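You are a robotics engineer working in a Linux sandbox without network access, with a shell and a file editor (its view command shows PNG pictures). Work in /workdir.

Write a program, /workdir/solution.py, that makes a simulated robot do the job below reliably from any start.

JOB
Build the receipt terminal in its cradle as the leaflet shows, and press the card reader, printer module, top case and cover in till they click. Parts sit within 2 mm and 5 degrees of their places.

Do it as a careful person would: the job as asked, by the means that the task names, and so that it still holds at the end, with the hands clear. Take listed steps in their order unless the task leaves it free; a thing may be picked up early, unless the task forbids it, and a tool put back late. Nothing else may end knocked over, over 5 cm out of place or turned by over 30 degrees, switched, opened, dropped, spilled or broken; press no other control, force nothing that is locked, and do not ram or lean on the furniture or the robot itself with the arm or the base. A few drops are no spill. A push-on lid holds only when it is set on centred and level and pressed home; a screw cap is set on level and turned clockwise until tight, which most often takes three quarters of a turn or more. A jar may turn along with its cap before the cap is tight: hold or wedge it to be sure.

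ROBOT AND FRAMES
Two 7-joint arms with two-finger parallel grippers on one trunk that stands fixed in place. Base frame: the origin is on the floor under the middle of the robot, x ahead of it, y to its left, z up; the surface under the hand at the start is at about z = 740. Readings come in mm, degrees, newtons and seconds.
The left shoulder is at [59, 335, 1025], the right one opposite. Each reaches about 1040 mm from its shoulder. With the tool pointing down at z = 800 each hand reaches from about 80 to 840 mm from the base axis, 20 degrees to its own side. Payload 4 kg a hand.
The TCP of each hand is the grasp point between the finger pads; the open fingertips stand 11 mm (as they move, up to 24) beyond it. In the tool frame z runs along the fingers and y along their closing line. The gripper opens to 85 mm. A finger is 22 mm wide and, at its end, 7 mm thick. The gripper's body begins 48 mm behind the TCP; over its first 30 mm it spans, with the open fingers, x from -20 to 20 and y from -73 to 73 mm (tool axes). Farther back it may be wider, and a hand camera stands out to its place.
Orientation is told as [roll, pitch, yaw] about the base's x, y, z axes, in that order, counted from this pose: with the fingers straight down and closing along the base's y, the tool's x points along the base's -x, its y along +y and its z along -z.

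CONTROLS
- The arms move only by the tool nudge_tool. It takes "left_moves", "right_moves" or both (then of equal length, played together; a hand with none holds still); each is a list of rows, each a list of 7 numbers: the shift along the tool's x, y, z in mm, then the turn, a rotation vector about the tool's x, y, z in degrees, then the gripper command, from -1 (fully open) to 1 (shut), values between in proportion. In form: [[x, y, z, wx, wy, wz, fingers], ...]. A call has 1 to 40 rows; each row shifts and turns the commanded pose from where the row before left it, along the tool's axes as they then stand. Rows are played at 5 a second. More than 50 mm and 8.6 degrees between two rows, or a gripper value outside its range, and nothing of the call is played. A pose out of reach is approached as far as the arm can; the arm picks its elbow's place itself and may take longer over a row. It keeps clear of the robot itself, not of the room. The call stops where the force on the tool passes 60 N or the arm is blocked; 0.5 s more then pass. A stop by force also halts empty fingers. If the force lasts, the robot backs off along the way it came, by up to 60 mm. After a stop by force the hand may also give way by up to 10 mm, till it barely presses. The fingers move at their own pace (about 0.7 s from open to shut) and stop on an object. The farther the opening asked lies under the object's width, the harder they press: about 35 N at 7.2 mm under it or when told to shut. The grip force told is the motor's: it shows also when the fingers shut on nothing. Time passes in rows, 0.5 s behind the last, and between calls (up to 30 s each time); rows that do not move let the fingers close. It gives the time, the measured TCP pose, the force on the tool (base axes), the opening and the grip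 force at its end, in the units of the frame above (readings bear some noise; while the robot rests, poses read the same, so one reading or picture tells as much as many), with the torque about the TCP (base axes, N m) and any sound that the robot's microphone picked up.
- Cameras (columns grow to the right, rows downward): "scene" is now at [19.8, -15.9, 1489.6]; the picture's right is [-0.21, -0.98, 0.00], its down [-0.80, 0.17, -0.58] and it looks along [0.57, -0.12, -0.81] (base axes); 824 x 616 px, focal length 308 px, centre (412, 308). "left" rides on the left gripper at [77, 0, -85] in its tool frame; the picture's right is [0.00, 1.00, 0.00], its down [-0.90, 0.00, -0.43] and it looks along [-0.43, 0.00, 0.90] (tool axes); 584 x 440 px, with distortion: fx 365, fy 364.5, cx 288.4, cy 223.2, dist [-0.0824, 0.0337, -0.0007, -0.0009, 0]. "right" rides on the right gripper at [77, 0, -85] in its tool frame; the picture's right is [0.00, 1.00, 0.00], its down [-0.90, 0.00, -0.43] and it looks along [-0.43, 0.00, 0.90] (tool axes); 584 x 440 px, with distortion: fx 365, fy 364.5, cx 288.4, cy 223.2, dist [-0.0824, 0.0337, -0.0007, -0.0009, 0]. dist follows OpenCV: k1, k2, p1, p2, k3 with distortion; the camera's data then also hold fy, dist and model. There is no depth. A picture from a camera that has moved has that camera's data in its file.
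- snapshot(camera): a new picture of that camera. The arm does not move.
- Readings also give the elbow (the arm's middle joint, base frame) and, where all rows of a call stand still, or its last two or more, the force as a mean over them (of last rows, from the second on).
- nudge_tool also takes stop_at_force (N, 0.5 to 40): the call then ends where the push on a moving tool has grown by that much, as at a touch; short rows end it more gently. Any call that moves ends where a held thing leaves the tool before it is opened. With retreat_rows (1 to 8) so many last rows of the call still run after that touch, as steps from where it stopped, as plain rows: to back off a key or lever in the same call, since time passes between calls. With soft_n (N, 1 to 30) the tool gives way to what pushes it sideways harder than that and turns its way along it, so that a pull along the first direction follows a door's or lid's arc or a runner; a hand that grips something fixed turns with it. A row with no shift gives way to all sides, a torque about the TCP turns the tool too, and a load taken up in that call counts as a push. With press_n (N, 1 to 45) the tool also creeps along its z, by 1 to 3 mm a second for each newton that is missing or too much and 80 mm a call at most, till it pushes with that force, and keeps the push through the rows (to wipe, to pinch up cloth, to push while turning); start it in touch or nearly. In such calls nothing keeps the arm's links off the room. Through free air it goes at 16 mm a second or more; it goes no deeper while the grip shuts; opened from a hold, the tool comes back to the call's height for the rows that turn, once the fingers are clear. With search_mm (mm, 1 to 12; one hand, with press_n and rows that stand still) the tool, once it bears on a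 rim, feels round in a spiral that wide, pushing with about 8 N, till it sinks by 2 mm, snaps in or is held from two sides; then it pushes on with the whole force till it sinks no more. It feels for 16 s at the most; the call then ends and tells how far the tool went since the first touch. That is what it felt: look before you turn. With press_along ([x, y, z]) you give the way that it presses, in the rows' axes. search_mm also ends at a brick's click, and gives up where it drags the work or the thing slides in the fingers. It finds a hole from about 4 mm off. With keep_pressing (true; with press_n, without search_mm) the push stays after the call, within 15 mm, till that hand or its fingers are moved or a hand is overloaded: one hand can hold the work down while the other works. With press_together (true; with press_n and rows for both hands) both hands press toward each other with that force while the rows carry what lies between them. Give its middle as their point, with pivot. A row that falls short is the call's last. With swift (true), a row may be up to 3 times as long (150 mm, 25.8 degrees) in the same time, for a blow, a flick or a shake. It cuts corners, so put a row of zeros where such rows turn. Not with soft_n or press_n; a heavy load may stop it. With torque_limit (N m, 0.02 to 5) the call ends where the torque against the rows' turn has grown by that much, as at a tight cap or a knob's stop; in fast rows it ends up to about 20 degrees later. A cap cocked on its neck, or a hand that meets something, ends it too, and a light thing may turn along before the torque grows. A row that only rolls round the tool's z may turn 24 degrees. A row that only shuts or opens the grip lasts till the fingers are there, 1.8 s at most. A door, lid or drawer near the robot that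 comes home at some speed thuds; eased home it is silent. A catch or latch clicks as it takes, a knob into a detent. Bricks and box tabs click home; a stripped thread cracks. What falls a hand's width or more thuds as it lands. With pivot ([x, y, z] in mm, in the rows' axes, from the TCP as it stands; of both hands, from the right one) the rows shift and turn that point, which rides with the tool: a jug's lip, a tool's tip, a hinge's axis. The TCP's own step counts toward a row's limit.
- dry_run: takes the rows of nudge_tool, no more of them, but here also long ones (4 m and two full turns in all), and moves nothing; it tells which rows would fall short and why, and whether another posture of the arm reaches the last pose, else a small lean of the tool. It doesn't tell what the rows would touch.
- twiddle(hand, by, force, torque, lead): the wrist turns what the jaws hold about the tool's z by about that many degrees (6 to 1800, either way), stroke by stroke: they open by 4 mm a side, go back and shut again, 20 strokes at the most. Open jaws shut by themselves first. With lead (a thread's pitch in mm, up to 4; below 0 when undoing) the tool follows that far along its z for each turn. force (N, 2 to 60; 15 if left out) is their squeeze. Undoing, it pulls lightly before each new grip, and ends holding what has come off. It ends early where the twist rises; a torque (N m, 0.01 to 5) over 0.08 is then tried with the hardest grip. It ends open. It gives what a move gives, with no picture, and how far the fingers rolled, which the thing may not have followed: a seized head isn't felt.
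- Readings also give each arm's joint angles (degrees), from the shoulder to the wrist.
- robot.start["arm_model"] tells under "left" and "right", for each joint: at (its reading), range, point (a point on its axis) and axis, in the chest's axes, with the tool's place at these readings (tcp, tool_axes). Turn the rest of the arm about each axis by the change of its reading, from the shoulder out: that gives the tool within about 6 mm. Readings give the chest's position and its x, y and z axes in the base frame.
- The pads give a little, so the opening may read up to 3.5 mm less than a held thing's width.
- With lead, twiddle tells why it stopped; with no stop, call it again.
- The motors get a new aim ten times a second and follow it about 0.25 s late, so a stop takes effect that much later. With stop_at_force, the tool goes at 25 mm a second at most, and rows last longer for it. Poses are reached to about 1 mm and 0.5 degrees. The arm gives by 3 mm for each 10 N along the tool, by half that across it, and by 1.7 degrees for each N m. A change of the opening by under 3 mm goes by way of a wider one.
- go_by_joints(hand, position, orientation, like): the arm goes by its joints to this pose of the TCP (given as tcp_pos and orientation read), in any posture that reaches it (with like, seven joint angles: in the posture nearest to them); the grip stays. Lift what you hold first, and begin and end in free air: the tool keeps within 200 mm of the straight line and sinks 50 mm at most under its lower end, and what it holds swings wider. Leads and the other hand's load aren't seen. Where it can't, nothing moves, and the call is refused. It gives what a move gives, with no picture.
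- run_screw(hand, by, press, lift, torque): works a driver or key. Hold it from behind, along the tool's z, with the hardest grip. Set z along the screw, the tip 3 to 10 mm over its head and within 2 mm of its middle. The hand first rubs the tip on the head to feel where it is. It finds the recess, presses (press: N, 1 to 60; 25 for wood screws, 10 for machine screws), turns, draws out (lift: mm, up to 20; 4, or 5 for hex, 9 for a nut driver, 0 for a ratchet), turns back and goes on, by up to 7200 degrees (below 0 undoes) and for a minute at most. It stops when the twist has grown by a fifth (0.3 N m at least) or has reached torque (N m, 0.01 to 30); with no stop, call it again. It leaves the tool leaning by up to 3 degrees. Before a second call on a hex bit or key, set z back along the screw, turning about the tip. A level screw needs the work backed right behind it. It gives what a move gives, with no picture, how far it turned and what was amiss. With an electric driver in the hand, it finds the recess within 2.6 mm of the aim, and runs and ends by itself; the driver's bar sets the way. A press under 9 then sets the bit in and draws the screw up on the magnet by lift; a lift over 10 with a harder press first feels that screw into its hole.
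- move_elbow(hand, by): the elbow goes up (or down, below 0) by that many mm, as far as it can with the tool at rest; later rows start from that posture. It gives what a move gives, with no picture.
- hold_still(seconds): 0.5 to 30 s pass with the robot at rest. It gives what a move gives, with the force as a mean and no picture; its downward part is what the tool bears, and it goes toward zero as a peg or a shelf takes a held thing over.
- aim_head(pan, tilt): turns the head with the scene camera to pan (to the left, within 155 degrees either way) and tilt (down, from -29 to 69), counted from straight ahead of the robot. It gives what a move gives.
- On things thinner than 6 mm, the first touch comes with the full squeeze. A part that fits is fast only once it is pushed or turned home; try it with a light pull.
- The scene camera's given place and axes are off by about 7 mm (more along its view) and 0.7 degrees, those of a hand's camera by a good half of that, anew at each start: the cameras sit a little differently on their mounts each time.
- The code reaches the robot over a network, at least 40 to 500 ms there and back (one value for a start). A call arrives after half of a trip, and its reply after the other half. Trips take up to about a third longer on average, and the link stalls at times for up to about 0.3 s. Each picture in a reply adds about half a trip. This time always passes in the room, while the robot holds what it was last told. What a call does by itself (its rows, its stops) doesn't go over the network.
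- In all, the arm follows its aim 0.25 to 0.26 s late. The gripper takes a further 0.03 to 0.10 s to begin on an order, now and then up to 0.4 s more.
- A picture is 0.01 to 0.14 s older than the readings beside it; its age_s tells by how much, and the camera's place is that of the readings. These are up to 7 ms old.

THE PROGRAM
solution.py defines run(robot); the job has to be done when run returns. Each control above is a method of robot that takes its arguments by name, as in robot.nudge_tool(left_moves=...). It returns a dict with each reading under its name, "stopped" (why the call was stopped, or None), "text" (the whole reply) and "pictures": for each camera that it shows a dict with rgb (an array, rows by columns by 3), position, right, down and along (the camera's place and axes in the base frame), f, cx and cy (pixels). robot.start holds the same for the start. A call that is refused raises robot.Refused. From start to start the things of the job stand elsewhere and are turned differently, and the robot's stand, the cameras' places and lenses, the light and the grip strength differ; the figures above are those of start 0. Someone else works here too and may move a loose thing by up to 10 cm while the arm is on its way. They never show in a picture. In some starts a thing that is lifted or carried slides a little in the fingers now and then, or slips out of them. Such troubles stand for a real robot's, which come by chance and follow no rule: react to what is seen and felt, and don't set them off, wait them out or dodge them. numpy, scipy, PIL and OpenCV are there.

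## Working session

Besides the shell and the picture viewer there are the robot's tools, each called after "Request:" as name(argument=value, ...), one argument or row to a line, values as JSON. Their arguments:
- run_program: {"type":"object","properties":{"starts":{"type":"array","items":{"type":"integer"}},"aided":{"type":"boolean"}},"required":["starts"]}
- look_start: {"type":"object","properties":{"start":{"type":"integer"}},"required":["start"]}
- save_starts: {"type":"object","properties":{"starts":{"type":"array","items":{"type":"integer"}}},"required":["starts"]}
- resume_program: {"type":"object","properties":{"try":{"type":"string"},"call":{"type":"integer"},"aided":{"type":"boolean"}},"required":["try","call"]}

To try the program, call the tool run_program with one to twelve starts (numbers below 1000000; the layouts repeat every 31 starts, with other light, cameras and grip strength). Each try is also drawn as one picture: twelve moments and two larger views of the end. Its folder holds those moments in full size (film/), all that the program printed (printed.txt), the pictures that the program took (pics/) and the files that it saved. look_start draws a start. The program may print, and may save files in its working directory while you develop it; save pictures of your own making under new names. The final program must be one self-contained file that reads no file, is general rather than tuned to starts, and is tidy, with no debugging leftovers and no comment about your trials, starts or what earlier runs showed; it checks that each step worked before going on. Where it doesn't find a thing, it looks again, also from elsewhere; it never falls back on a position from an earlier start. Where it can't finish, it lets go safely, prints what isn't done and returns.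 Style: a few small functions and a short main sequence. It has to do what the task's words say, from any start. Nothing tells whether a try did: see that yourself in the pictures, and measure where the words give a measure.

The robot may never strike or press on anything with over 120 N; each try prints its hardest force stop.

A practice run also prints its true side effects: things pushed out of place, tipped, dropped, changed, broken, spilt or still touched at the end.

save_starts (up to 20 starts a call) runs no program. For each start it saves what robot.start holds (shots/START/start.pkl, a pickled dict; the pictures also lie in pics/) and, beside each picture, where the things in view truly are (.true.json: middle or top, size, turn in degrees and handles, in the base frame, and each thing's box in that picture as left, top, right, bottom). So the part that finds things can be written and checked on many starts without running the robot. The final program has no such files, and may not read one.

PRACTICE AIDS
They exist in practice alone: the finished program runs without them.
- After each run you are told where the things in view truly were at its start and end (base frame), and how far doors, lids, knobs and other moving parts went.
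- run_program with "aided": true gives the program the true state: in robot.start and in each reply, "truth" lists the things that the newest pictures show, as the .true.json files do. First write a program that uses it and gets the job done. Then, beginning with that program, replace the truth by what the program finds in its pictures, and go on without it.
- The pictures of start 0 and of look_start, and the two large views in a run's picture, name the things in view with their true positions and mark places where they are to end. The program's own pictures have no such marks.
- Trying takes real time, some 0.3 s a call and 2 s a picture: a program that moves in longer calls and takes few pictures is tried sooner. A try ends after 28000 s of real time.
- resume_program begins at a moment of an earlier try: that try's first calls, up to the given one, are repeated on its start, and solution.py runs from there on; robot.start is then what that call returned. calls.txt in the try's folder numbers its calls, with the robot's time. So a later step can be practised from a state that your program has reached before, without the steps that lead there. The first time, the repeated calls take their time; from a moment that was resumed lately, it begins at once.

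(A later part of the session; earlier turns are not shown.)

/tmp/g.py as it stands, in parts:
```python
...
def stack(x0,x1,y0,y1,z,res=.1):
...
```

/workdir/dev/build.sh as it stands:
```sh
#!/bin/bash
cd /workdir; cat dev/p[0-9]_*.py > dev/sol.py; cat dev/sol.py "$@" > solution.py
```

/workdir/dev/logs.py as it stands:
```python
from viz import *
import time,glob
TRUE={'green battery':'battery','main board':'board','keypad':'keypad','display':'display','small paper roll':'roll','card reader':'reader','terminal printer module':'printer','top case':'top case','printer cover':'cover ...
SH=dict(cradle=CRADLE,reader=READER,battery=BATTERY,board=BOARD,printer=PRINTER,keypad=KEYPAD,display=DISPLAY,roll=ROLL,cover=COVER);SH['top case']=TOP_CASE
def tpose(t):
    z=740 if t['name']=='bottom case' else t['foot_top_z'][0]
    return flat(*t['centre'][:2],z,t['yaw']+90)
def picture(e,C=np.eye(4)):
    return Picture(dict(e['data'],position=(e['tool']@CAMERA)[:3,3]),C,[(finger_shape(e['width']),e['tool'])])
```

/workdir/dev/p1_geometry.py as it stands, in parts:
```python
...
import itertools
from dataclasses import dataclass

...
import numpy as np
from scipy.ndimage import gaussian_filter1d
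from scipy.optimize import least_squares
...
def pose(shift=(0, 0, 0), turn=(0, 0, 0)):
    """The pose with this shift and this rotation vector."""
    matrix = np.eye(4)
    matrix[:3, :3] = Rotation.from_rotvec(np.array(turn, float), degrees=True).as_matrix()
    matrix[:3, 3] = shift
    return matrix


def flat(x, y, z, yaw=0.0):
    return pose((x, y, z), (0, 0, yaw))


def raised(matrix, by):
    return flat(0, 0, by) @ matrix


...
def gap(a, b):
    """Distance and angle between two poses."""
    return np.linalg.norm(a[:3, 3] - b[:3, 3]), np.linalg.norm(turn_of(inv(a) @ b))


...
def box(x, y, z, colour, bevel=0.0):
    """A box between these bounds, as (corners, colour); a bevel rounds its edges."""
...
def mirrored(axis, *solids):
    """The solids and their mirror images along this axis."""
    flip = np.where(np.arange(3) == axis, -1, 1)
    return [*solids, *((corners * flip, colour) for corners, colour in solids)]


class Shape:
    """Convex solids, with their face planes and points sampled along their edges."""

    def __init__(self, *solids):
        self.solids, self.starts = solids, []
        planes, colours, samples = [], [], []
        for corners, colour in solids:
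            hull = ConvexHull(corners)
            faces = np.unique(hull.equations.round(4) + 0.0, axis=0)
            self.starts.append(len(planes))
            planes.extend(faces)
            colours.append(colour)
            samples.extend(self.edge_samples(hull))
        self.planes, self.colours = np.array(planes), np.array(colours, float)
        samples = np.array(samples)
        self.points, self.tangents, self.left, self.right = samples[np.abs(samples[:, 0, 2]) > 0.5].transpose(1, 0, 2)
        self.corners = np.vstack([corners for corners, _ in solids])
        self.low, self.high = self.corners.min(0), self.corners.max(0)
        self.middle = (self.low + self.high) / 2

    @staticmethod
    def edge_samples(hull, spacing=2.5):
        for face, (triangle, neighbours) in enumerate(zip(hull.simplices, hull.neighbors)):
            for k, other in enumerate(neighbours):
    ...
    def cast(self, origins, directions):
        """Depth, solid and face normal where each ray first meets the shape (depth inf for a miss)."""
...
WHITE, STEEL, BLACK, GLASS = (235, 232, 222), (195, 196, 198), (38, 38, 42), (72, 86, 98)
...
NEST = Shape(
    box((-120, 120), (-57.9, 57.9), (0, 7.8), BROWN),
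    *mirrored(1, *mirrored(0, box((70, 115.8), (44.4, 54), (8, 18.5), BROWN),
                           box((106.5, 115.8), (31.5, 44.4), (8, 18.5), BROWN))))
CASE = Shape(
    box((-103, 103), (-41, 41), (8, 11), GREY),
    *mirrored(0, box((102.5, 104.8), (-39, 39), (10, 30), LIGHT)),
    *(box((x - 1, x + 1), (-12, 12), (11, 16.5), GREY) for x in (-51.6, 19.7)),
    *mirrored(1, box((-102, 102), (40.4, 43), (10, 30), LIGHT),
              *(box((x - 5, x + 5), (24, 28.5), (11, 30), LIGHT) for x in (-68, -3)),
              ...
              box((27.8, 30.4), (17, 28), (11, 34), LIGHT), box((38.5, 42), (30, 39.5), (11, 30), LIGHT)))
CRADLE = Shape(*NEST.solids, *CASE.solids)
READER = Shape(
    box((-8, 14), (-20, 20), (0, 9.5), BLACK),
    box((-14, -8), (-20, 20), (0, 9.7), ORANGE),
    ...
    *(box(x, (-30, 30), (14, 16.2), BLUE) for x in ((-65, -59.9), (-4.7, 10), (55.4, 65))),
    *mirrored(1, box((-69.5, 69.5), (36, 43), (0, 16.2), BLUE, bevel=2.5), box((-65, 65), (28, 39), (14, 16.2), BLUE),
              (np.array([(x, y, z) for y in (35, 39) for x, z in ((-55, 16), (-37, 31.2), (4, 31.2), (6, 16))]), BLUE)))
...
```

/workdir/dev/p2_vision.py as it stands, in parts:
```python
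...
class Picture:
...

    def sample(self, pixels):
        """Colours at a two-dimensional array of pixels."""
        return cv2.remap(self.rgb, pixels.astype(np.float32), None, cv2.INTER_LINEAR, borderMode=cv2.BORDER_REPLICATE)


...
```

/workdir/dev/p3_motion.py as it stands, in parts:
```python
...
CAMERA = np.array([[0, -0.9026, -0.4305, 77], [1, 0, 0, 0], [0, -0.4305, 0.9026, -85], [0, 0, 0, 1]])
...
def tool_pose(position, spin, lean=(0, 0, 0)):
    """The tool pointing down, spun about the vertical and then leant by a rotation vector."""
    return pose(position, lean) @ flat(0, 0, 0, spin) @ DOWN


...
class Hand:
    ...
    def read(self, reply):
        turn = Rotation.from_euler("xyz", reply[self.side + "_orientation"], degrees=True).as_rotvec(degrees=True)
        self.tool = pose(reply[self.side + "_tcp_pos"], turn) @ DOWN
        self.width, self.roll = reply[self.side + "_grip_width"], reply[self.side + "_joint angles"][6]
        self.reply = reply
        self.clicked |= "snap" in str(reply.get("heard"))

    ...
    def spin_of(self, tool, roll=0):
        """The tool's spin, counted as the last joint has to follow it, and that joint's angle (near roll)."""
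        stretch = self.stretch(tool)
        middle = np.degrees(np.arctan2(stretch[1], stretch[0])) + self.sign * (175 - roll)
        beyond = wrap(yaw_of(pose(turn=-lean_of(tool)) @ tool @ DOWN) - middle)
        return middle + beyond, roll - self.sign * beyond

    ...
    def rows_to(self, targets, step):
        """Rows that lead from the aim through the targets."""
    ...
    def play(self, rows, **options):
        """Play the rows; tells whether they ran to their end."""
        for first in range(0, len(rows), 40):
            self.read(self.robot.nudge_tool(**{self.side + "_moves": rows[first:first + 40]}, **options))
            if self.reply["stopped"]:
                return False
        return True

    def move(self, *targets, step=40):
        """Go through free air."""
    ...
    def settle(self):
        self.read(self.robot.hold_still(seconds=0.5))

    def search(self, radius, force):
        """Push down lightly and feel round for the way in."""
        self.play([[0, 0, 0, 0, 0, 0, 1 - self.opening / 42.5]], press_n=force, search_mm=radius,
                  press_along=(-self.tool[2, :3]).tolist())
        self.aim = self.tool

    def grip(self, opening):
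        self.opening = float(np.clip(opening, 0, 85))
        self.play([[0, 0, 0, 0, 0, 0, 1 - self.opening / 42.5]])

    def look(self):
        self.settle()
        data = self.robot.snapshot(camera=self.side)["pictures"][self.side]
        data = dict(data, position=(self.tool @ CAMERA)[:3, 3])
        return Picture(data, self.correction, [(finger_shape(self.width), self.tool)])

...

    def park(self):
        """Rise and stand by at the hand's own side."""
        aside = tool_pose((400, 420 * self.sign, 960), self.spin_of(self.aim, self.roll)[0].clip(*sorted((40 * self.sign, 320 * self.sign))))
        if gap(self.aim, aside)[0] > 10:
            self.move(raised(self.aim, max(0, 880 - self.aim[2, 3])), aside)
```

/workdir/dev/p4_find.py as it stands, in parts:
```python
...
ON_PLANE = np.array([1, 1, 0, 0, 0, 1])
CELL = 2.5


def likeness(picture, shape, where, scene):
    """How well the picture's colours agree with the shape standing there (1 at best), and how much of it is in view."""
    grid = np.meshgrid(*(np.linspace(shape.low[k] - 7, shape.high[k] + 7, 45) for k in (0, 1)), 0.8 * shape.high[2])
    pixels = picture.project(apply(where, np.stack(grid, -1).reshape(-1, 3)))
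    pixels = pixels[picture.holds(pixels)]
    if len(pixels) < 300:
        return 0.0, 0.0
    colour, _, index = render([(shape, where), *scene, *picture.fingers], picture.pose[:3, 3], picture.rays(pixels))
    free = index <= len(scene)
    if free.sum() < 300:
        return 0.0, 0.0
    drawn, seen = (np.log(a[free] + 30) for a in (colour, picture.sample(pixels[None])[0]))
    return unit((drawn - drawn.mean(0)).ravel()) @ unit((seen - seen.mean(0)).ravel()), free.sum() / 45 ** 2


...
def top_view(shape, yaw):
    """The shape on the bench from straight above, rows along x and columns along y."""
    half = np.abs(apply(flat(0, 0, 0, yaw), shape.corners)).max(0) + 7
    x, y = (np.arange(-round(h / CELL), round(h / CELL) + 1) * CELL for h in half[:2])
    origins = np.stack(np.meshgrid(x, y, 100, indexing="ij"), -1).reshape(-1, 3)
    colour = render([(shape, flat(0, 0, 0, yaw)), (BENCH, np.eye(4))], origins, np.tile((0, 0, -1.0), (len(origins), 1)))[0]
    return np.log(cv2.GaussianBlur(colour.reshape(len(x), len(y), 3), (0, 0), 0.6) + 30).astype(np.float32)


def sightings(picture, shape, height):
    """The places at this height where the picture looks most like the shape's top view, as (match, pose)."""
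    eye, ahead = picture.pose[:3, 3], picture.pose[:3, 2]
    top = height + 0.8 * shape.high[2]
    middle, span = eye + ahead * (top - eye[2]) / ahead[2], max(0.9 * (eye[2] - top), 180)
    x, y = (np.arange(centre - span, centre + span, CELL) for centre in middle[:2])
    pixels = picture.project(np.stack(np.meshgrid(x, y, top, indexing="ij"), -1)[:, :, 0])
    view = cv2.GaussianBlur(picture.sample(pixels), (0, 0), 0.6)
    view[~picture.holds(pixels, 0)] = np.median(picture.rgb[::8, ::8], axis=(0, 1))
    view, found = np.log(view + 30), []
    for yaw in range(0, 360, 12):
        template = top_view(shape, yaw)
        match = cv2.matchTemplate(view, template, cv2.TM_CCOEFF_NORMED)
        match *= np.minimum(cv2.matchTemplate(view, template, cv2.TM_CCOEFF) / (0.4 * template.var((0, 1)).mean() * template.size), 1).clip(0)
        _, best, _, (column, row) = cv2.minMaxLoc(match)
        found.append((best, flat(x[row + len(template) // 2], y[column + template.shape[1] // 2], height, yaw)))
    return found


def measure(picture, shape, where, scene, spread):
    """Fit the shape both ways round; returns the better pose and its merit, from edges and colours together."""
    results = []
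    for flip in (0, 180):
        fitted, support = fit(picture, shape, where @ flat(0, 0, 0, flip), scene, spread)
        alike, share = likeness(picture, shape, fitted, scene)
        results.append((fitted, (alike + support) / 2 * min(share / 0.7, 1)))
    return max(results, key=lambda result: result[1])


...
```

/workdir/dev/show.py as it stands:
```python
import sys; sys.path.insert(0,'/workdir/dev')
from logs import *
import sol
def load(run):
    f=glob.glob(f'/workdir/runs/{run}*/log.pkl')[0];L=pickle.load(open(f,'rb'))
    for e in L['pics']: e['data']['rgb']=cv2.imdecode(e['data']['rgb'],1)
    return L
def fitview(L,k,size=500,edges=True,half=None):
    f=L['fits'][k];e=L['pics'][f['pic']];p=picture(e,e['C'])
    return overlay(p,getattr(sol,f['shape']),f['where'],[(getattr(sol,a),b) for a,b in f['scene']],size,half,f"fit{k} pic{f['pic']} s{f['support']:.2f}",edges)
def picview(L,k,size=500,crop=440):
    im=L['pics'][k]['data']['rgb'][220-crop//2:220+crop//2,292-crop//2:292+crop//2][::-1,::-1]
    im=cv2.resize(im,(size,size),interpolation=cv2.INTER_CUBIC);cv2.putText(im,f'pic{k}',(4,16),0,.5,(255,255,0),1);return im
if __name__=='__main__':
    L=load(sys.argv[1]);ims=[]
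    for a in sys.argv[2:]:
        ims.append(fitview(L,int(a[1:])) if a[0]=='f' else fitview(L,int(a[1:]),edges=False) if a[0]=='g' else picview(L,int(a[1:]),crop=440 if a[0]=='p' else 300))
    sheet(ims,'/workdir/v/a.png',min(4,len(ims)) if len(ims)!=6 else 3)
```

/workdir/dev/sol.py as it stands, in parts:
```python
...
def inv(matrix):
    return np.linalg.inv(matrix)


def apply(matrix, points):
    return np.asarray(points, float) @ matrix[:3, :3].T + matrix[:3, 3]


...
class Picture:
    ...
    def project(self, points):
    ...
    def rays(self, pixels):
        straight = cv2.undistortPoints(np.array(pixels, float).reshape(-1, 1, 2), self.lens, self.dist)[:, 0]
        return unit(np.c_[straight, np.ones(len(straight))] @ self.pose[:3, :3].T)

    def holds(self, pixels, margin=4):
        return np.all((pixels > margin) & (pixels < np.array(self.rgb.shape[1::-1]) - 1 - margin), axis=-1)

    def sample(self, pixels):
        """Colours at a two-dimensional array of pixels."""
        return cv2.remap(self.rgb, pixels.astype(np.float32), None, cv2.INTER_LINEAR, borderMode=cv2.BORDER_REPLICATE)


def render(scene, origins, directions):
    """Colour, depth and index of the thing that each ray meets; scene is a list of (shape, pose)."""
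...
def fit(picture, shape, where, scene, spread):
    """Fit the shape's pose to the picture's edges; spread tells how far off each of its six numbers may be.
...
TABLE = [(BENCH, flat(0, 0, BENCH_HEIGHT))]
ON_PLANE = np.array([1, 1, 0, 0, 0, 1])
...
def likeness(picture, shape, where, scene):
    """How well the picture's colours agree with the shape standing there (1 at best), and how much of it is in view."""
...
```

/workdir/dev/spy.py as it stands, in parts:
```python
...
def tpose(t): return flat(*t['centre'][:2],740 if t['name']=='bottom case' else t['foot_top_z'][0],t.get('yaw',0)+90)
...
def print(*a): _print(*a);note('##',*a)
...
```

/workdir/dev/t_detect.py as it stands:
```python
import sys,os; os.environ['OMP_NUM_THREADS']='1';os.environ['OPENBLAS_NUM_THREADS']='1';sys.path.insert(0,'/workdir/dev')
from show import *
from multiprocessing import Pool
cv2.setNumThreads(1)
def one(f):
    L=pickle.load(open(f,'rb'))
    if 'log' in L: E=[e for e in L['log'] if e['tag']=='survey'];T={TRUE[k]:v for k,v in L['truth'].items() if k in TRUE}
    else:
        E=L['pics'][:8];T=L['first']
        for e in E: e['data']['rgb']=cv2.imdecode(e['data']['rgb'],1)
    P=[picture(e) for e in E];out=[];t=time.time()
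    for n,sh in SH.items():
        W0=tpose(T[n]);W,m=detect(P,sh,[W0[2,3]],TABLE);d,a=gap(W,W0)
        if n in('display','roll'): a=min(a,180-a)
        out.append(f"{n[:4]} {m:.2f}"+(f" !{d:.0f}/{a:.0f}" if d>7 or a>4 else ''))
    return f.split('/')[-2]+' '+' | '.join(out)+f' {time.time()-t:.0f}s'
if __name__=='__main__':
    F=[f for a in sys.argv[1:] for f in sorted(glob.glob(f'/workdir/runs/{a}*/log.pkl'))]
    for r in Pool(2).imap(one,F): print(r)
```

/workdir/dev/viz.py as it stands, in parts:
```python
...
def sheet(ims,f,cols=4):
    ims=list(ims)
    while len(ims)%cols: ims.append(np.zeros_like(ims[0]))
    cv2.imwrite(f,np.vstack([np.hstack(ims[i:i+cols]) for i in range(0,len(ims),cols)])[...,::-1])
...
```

View /workdir/v/a.png

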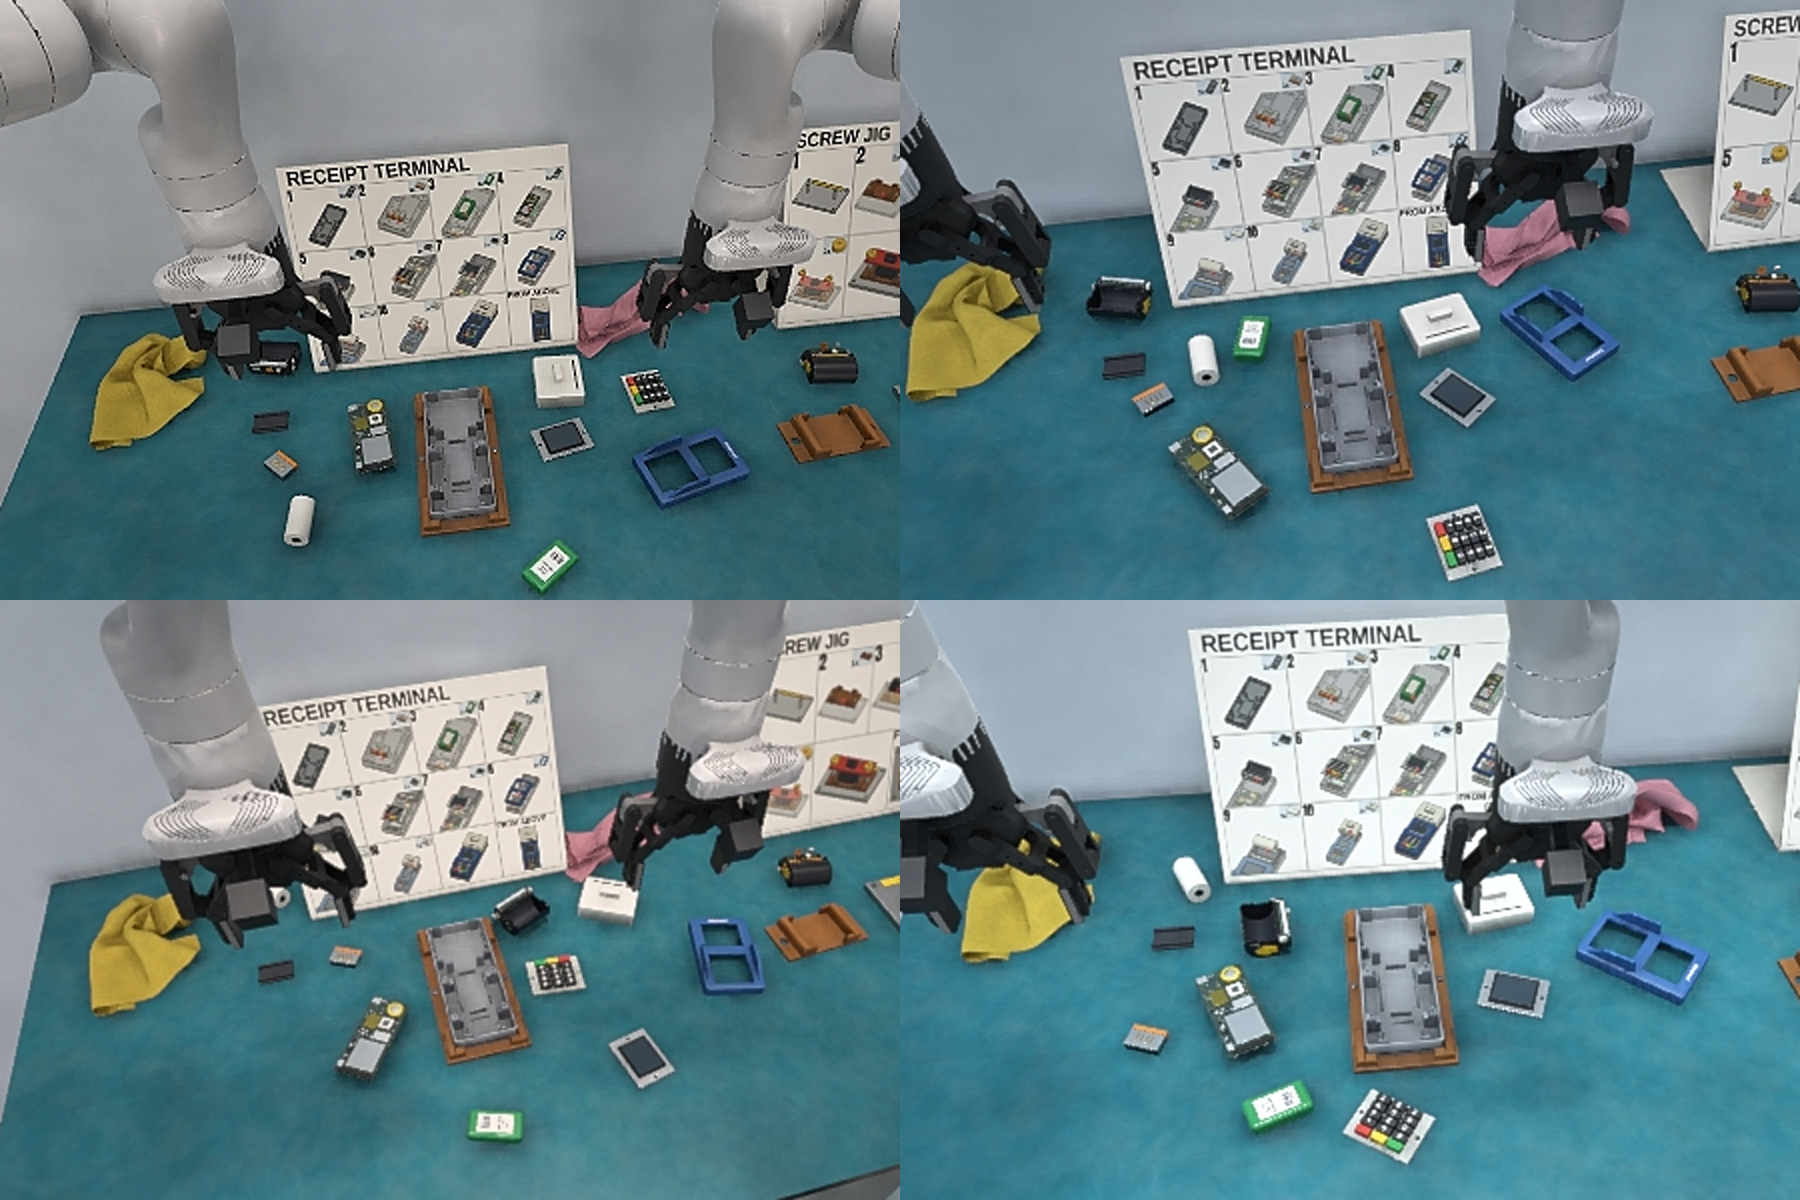

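```bash
cd /workdir; python - <<'E'
import sys; sys.path.insert(0,'dev')
from show import *
import json
for r in ('010_start9','010_start11','010_start18'):
    L=pickle.load(open(f'runs/{r}/log.pkl','rb'))
    for k,f in enumerate(L['fits']):
        if tuple(f['spread'])==(1,1,1,1,1,1):
            g=L['fits'][k+1];print(r[4:],f"{f['shape']:9}",six(inv(f['start'])@f['where']),round(f['support'],2),six(inv(g['start'])@g['where'])[[0,1,5]],round(g['support'],2))
d=[]
for s in range(31):
    O={}
    for c in ['scene','left','right']:
        for t in json.load(open(f'shots/{s}/pics/000_{c}.true.json'))['things']: O[t['name']]=t
    b=np.array(O['bottom case']['centre'])
    d.append([(np.array(O[n]['centre'])-b)[1] if n in O else np.nan for n in ('bare printer module','terminal printer module')])
print(np.array(d).T)
E
```

```text
start9 READER    [-0.09 -0.04 -0.05  0.1  -0.05 -0.05] 0.49 [-0.09 -0.05 -0.03] 0.49
start9 BATTERY   [ 0.13 -0.13 -0.13 -0.07 -0.31 -0.08] 0.81 [ 0.11 -0.11 -0.05] 0.78
start9 BOARD     [-0.16  0.06  0.38 -0.63 -0.36  0.04] 0.64 [0.15 0.06 0.08] 0.63
start9 PRINTER   [ 0.79 -0.4   0.77 -0.19 -0.78 -0.05] 0.58 [-0.02 -0.27 -0.11] 0.5
start9 KEYPAD    [ 0.01  0.37 -0.23  0.41 -0.22 -0.16] 0.65 [ 0.02  0.25 -0.06] 0.69
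start9 DISPLAY   [-0.18  0.09  0.13  0.1  -0.04 -0.1 ] 0.9 [-0.1   0.09 -0.17] 0.89
start9 TOP_CASE  [-0.36 -0.    0.44 -0.17  0.   -0.09] 0.71 [-0.12  0.   -0.1 ] 0.7
start9 ROLL      [ 0.53 -0.02  1.19 -0.01  0.16  0.02] 0.98 [ 0.26  0.12 -0.01] 0.96
start9 COVER     [-0.87  0.17  0.9   0.06  0.59  0.03] 0.84 [-0.03  0.17  0.01] 0.71
start11 READER    [ 0.08 -0.14  0.37  0.68 -0.21  0.13] 0.93 [0.03 0.   0.24] 0.97
start11 BATTERY   [ 0.18 -0.06  0.06 -0.19 -0.54 -0.01] 0.87 [-0.06 -0.   -0.03] 0.84
start11 BOARD     [-0.26 -0.12  0.47 -0.88 -0.2  -0.02] 0.7 [ 0.15 -0.13  0.05] 0.64
start11 PRINTER   [ 0.59  0.01  0.55  0.02 -0.53  0.13] 0.6 [-0.07  0.09  0.17] 0.56
start11 KEYPAD    [ 0.28  0.25  0.01  0.31 -0.28 -0.11] 0.65 [ 0.27  0.28 -0.04] 0.69
start11 DISPLAY   [ 0.24 -0.09 -0.02 -0.27 -0.18  0.06] 0.85 [ 0.26 -0.08 -0.07] 0.86
start11 TOP_CASE  [-0.12 -0.1   0.36 -0.11 -0.04 -0.02] 0.72 [ 0.11 -0.1   0.01] 0.71
start11 ROLL      [-0.45 -0.25  0.99  0.02  0.32  0.09] 1.0 [ 0.19 -0.27  0.02] 1.0
start11 COVER     [ 0.61  0.24  0.87  0.1  -1.35  0.06] 0.75 [ 0.16 -0.09 -0.03] 0.61
start18 READER    [ 0.22  0.32  0.46  0.84 -0.18  0.09] 0.98 [0.17 0.35 0.15] 0.94
start18 BATTERY   [ 0.09  0.25 -0.28  0.57  0.66 -0.04] 0.96 [ 0.15  0.07 -0.14] 0.89
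start18 BOARD     [ 0.29  0.02  0.34 -0.03 -0.07 -0.  ] 0.82 [ 0.01 -0.01 -0.01] 0.82
start18 PRINTER   [-0.16 -0.03  0.66  0.15  0.09  0.01] 0.73 [ 0.4  -0.02 -0.09] 0.69
start18 KEYPAD    [-0.01  0.22  0.07  0.08 -0.47 -0.04] 0.76 [-0.03  0.29  0.07] 0.74
start18 DISPLAY   [-0.   -0.    0.23  0.23 -0.03  0.13] 0.94 [ 0.14 -0.02  0.02] 0.92
start18 TOP_CASE  [ 0.11  0.13  0.36 -0.05 -0.02 -0.09] 0.83 [-0.19  0.13 -0.09] 0.81
start18 ROLL      [-0.58  0.28  0.89 -0.02 -0.14 -0.03] 1.0 [0.09 0.43 0.02] 1.0
start18 COVER     [-0.4   0.4   1.07  0.12  0.46 -0.05] 0.84 [ 0.38  0.15 -0.13] 0.69
[[  nan   nan   nan   nan   nan   nan   nan -580.   nan   nan   nan   nan   nan   nan   nan   nan   nan   nan   nan   nan   nan   nan   nan   nan   nan   nan   nan   nan   nan   nan   nan]
 [ 162.  351.  159.   43.  123. -106.  261.  272.  166.  107.  178.  179.  142.  152.  109.  176.  275.  174.  180.  144.  205.  159.  335.  155.  357.  341.  141.  134.  126.  368.  117.]]
```

```bash
cd /workdir; python - <<'E'
import re
p='dev/p1_geometry.py';s=open(p).read()
s=s.replace("from scipy.ndimage import","from scipy.fft import irfft2, rfft2\nfrom scipy.ndimage import")
s=s.replace("from dataclasses import dataclass","from dataclasses import dataclass, field")
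s=s.replace("CRADLE = Shape(*NEST.solids, *CASE.solids)\n","CRADLE = Shape(*NEST.solids, *CASE.solids)\nBOARD_REST = Shape(box((-25, 25), (-18, 18), (-14, 0), BLACK))\n")
open(p,'w').write(s)

p='dev/p3_motion.py';s=open(p).read()
a=s.index("    def search(");b=s.index("    def grip(")
s=s[:a]+'''    def trim(self, target):
        """Take out what is left of the way to a near target."""
        self.settle()
        self.aim = self.tool
        self.move(target)

    def push(self, depth):
        """Aim this far below where the tool stands and back; the arm's give makes a force of about 1.5 N a mm."""
        self.aim = self.tool
        deep = raised(self.aim, -depth)
        self.play(self.rows_to([deep, deep, self.aim], 2.5))
        self.aim = self.tool

'''+s[b:]
s=s.replace('''        data = dict(data, position=(self.tool @ CAMERA)[:3, 3])
''','''        data, self.aim = dict(data, position=(self.tool @ CAMERA)[:3, 3]), self.tool
''')
a=s.index("    def park(")
s=s[:a]+'''    def park(self):
        """Rise and stand by at the hand's own side."""
        spin = self.sign * np.clip(self.sign * self.spin_of(self.aim, self.roll)[0], 40, 320)
        aside = tool_pose((400, 440 * self.sign, 960), spin)
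        if gap(self.aim, aside)[0] > 10:
            self.move(raised(self.aim, max(0, 850 - self.aim[2, 3])), aside)
'''
open(p,'w').write(s)

p='dev/p4_find.py';s=open(p).read()
s=s.replace("CELL = 2.5","CELL, SIDE = 2.5, 256")
a=s.index("def sightings(");b=s.index("def measure(")
s=s[:a]+'''def sightings(picture, shape, height):
    """The places at this height where the picture looks most like the shape's top view, as (match, pose)."""
    eye, ahead = picture.pose[:3, 3], picture.pose[:3, 2]
    middle = eye + ahead * (height + 0.8 * shape.high[2] - eye[2]) / ahead[2]
    grid = middle + CELL * np.dstack([*np.indices((SIDE, SIDE)) - SIDE / 2, np.zeros((SIDE, SIDE))])
    pixels = picture.project(grid)
    view = cv2.GaussianBlur(picture.sample(pixels), (0, 0), 0.6)
    view[~picture.holds(pixels, 0)] = np.median(picture.rgb[::8, ::8], axis=(0, 1))
    view = np.log(view + 30) - 4.5
    spectrum, squares, found = rfft2(view.transpose(2, 0, 1)), np.sum(view ** 2, 2), []
    for yaw in range(0, 360, 12):
        template = top_view(shape, yaw)
        rows, columns = template.shape[1:]
        product = irfft2(np.sum(spectrum * rfft2(template, (SIDE, SIDE)).conj(), 0)) / (rows * columns)
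        means, power = (cv2.blur(a, (columns, rows), anchor=(0, 0)) for a in (view, squares))
        drawn = 3 * np.mean(template ** 2)
        seen = np.maximum(power - np.einsum("rck,rck->rc", means, means), 0.2 * drawn)
        _, best, _, (column, row) = cv2.minMaxLoc((product / np.sqrt(drawn * seen))[:-rows, :-columns])
        found.append((best, flat(*grid[row + rows // 2, column + columns // 2, :2], height, yaw)))
    return found


'''+s[b:]
s=s.replace('''    return np.log(cv2.GaussianBlur(colour.reshape(len(x), len(y), 3), (0, 0), 0.6) + 30).astype(np.float32)
''','''    view = np.log(cv2.GaussianBlur(colour.reshape(len(x), len(y), 3), (0, 0), 0.6) + 30).astype(np.float32)
    return (view - view.mean((0, 1))).transpose(2, 0, 1)
''').replace('"""The shape on the bench from straight above, rows along x and columns along y."""','"""The shape on the bench from straight above: three planes of contrast, rows along x and columns along y."""')
open(p,'w').write(s)
E
bash dev/build.sh; python /tmp/prof.py | cut -c1-150|head -14; python dev/t_detect.py 007 010
```

```text
0.9243734635384302
0.5490218894055521
0.8416511281355357
Mon Dec 21 18:44:20 2026    /tmp/p.out

         324885 function calls (324875 primitive calls) in 7.873 seconds

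   Ordered by: internal time
   List reduced from 289 to 10 due to restriction <10>

   ncalls  tottime  percall  cumtime  percall filename:lineno(function)
      540    1.876    0.003    2.474    0.005 /workdir/dev/sol.py:125(cast)
      744    0.734    0.001    0.734    0.001 {built-in method scipy.fft._pocketfft.pypocketfft.r2c}
       30    0.706    0.024    1.043    0.035 /workdir/dev/sol.py:348(best_change)
007_start10 crad 0.81 | read 0.93 | batt 0.85 | boar 0.78 | prin 0.73 | keyp 0.78 | disp 0.86 | roll 0.88 !9/0 | cove 0.89 | top  0.65 24s
007_start6 crad 0.82 | read 0.90 | batt 0.91 | boar 0.85 | prin 0.74 | keyp 0.87 | disp 0.93 | roll 0.97 | cove 0.89 | top  0.72 23s
010_start11 crad 0.85 | read 0.93 | batt 0.92 | boar 0.83 | prin 0.73 | keyp 0.85 | disp 0.83 | roll 0.97 | cove 0.85 | top  0.55 20s
010_start18 crad 0.73 | read 0.92 | batt 0.80 !5/179 | boar 0.75 | prin 0.73 !10/1 | keyp 0.78 | disp 0.91 | roll 0.97 | cove 0.82 | top  0.55 20s
010_start9 crad 0.83 | read 0.94 | batt 0.88 | boar 0.81 | prin 0.46 !314/157 | keyp 0.86 | disp 0.90 | roll 0.96 | cove 0.92 | top  0.65 21s
```

```bash
cd /workdir; cat > /tmp/cmp.py <<'E'
import sys; sys.path.insert(0,'/workdir/dev')
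from show import *
rows=[]
for n in sys.argv[1:]:
  a=[];b=[]
  for r in ('010_start9','010_start11','010_start18'):
    L=load(r);W=tpose(L['first'][n]);sh=SH[n]
    C={e['side']:e['C'] for e in L['pics']}
    P=[picture(e,C[e['side']]) for e in L['pics'][:8]]
    P=sorted(P,key=lambda p:-likeness(p,sh,W,TABLE)[1]+1e-4*np.linalg.norm(p.pose[:3,3]-W[:3,3]))[:2]
    for p in P:
        h=max(sh.high[:2])+12;g=np.linspace(h,-h,300)
        pts=apply(W,np.stack(np.meshgrid(g,g,.8*sh.high[2],indexing='ij'),-1)[:,:,0]);px=p.project(pts)
        a.append(p.sample(px).clip(0,255).astype(np.uint8))
        im=render([(sh,W)]+TABLE,p.pose[:3,3],p.rays(px.reshape(-1,2)))[0].reshape(300,300,3).astype(np.uint8).copy()
        S=sorted(sightings(p,sh,740),key=lambda s:-s[0]);m=[x for x,w in S if gap(w,W)[0]<12]
        cv2.putText(im,f'{likeness(p,sh,W,TABLE)[0]:.2f} {fit(p,sh,W,TABLE,2*ON_PLANE)[1]:.2f} m{max(m,default=0):.2f}/{S[0][0]:.2f}',(4,16),0,.55,(255,255,0),1);b.append(im)
  rows+=a+b
sheet(rows,'v/a.png',6)
E
python /tmp/cmp.py printer 'top case'
```

```text
(no output)
```

View /workdir/v/a.png

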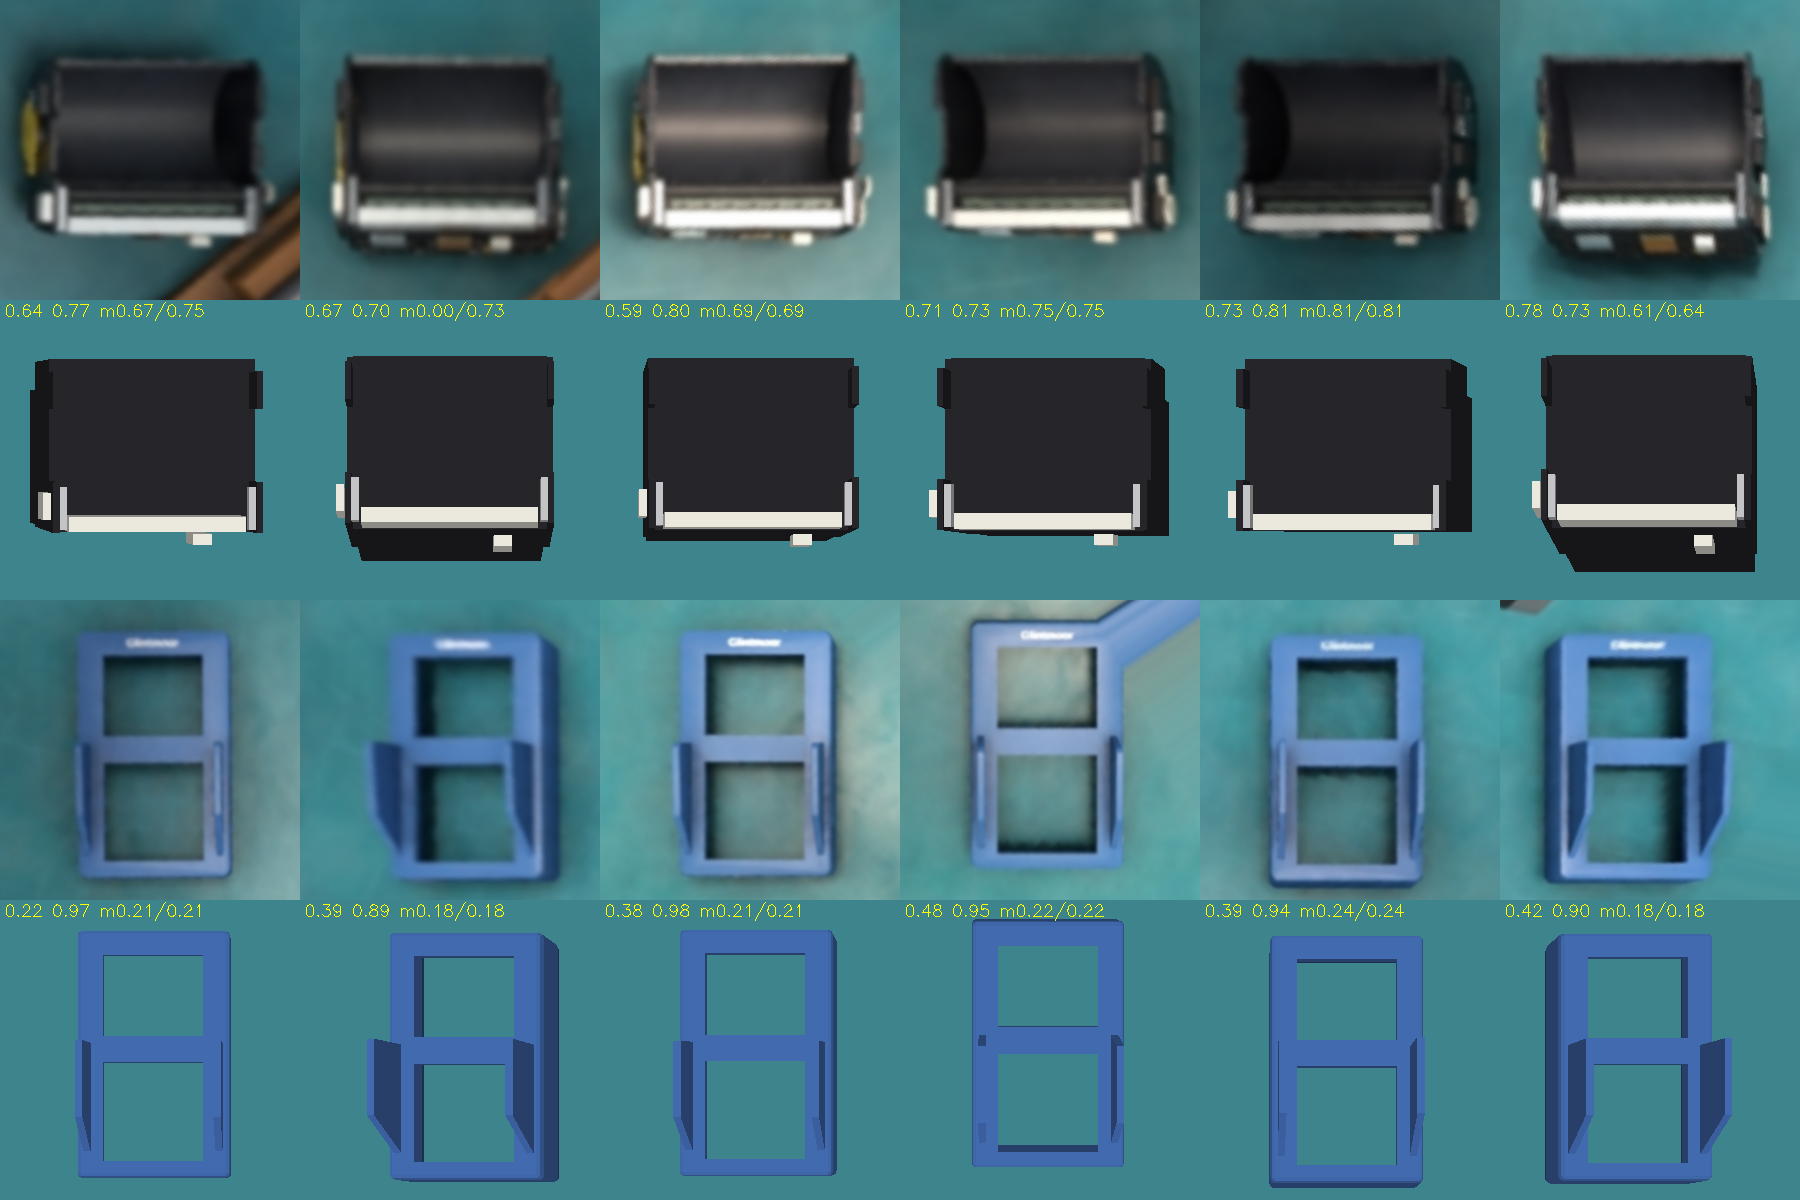

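```bash
cd /workdir; python - <<'E'
p='dev/p1_geometry.py';s=open(p).read()
s=s.replace('''        self.middle = (self.low + self.high) / 2
''','''        self.middle = (self.low + self.high) / 2
        above = np.stack(np.meshgrid(*np.linspace(self.low, self.high, 20).T[:2], 1000), -1).reshape(-1, 3)
        depth = self.cast(above, np.tile((0, 0, -1.0), (len(above), 1)))[0]
        self.top = 1000 - np.median(depth[depth < np.inf])
''')
s=s.replace('"""Convex solids, with their face planes and points sampled along their edges."""','"""Convex solids, with their face planes, points sampled along their edges, and the usual height of their top."""')
s=s.replace("    *mirrored(1, box((-69.5, 69.5), (36, 43)","    box((60, 64), (-13, 13), (16.2, 16.3), WHITE),\n    *mirrored(1, box((-69.5, 69.5), (36, 43)") if 0 else s
open(p,'w').write(s)
p='dev/p2_vision.py';s=open(p).read()
s=s.replace('''    def sample(self, pixels):''','''    @functools.cached_property
    def clear(self):
        """The share of each pixel that the fingers leave free."""
        grid = np.stack(np.meshgrid(*(np.arange(2, size, 4) for size in self.rgb.shape[1::-1])), -1)
        free = render(self.fingers, self.pose[:3, 3], self.rays(grid))[2].reshape(grid.shape[:2]) < 0
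        return cv2.resize(cv2.erode(free.astype(np.float32), np.ones((5, 5))), self.rgb.shape[1::-1])

    def sample(self, pixels):''')
open(p,'w').write(s)
p='dev/p4_find.py';s=open(p).read()
s=s.replace('''def likeness(''','''def tone(colours):
    """Colours on a scale on which hue counts for more than shade."""
    logs = np.log(colours.astype(np.float32) + 30)
    return logs - 0.7 * logs.mean(-1, keepdims=True) - 1.4


def likeness(''')
s=s.replace("0.8 * shape.high[2]","shape.top")
s=s.replace("(np.log(a[free] + 30) for a","(tone(a[free]) for a")
s=s.replace("np.log(cv2.GaussianBlur(colour.reshape(len(x), len(y), 3), (0, 0), 0.6) + 30).astype(np.float32)","tone(cv2.GaussianBlur(colour.reshape(len(x), len(y), 3), (0, 0), 0.6))")
s=s.replace('''    view = cv2.GaussianBlur(picture.sample(pixels), (0, 0), 0.6)
    view[~picture.holds(pixels, 0)] = np.median(picture.rgb[::8, ::8], axis=(0, 1))
    view = np.log(view + 30) - 4.5
''','''    view = tone(cv2.GaussianBlur(picture.sample(pixels), (0, 0), 0.6))
    shown = cv2.remap(picture.clear, pixels.astype(np.float32), None, cv2.INTER_LINEAR) > 0.9
    view[~shown] = np.median(view[shown], axis=0)
''')
open(p,'w').write(s)
E
bash dev/build.sh; python dev/t_detect.py 007 010; python /tmp/cmp.py printer 'top case' reader
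```

```text
007_start10 crad 0.87 | read 0.92 | batt 0.86 | boar 0.81 !13/1 | prin 0.76 | keyp 0.84 | disp 0.89 | roll 0.88 !9/0 | cove 0.91 | top  0.70 24s
007_start6 crad 0.89 | read 0.94 | batt 0.91 | boar 0.89 | prin 0.78 | keyp 0.90 | disp 0.94 | roll 0.98 | cove 0.89 | top  0.76 24s
010_start11 crad 0.91 | read 0.92 | batt 0.93 | boar 0.87 | prin 0.78 | keyp 0.89 | disp 0.85 | roll 0.95 | cove 0.82 | top  0.59 21s
010_start18 crad 0.78 !8/1 | read 0.92 | batt 0.82 !5/179 | boar 0.80 | prin 0.76 !10/1 | keyp 0.85 | disp 0.92 | roll 0.97 | cove 0.80 | top  0.61 21s
010_start9 crad 0.90 | read 0.93 | batt 0.88 | boar 0.85 | prin 0.72 | keyp 0.90 | disp 0.91 | roll 0.96 | cove 0.91 | top  0.73 22s
```

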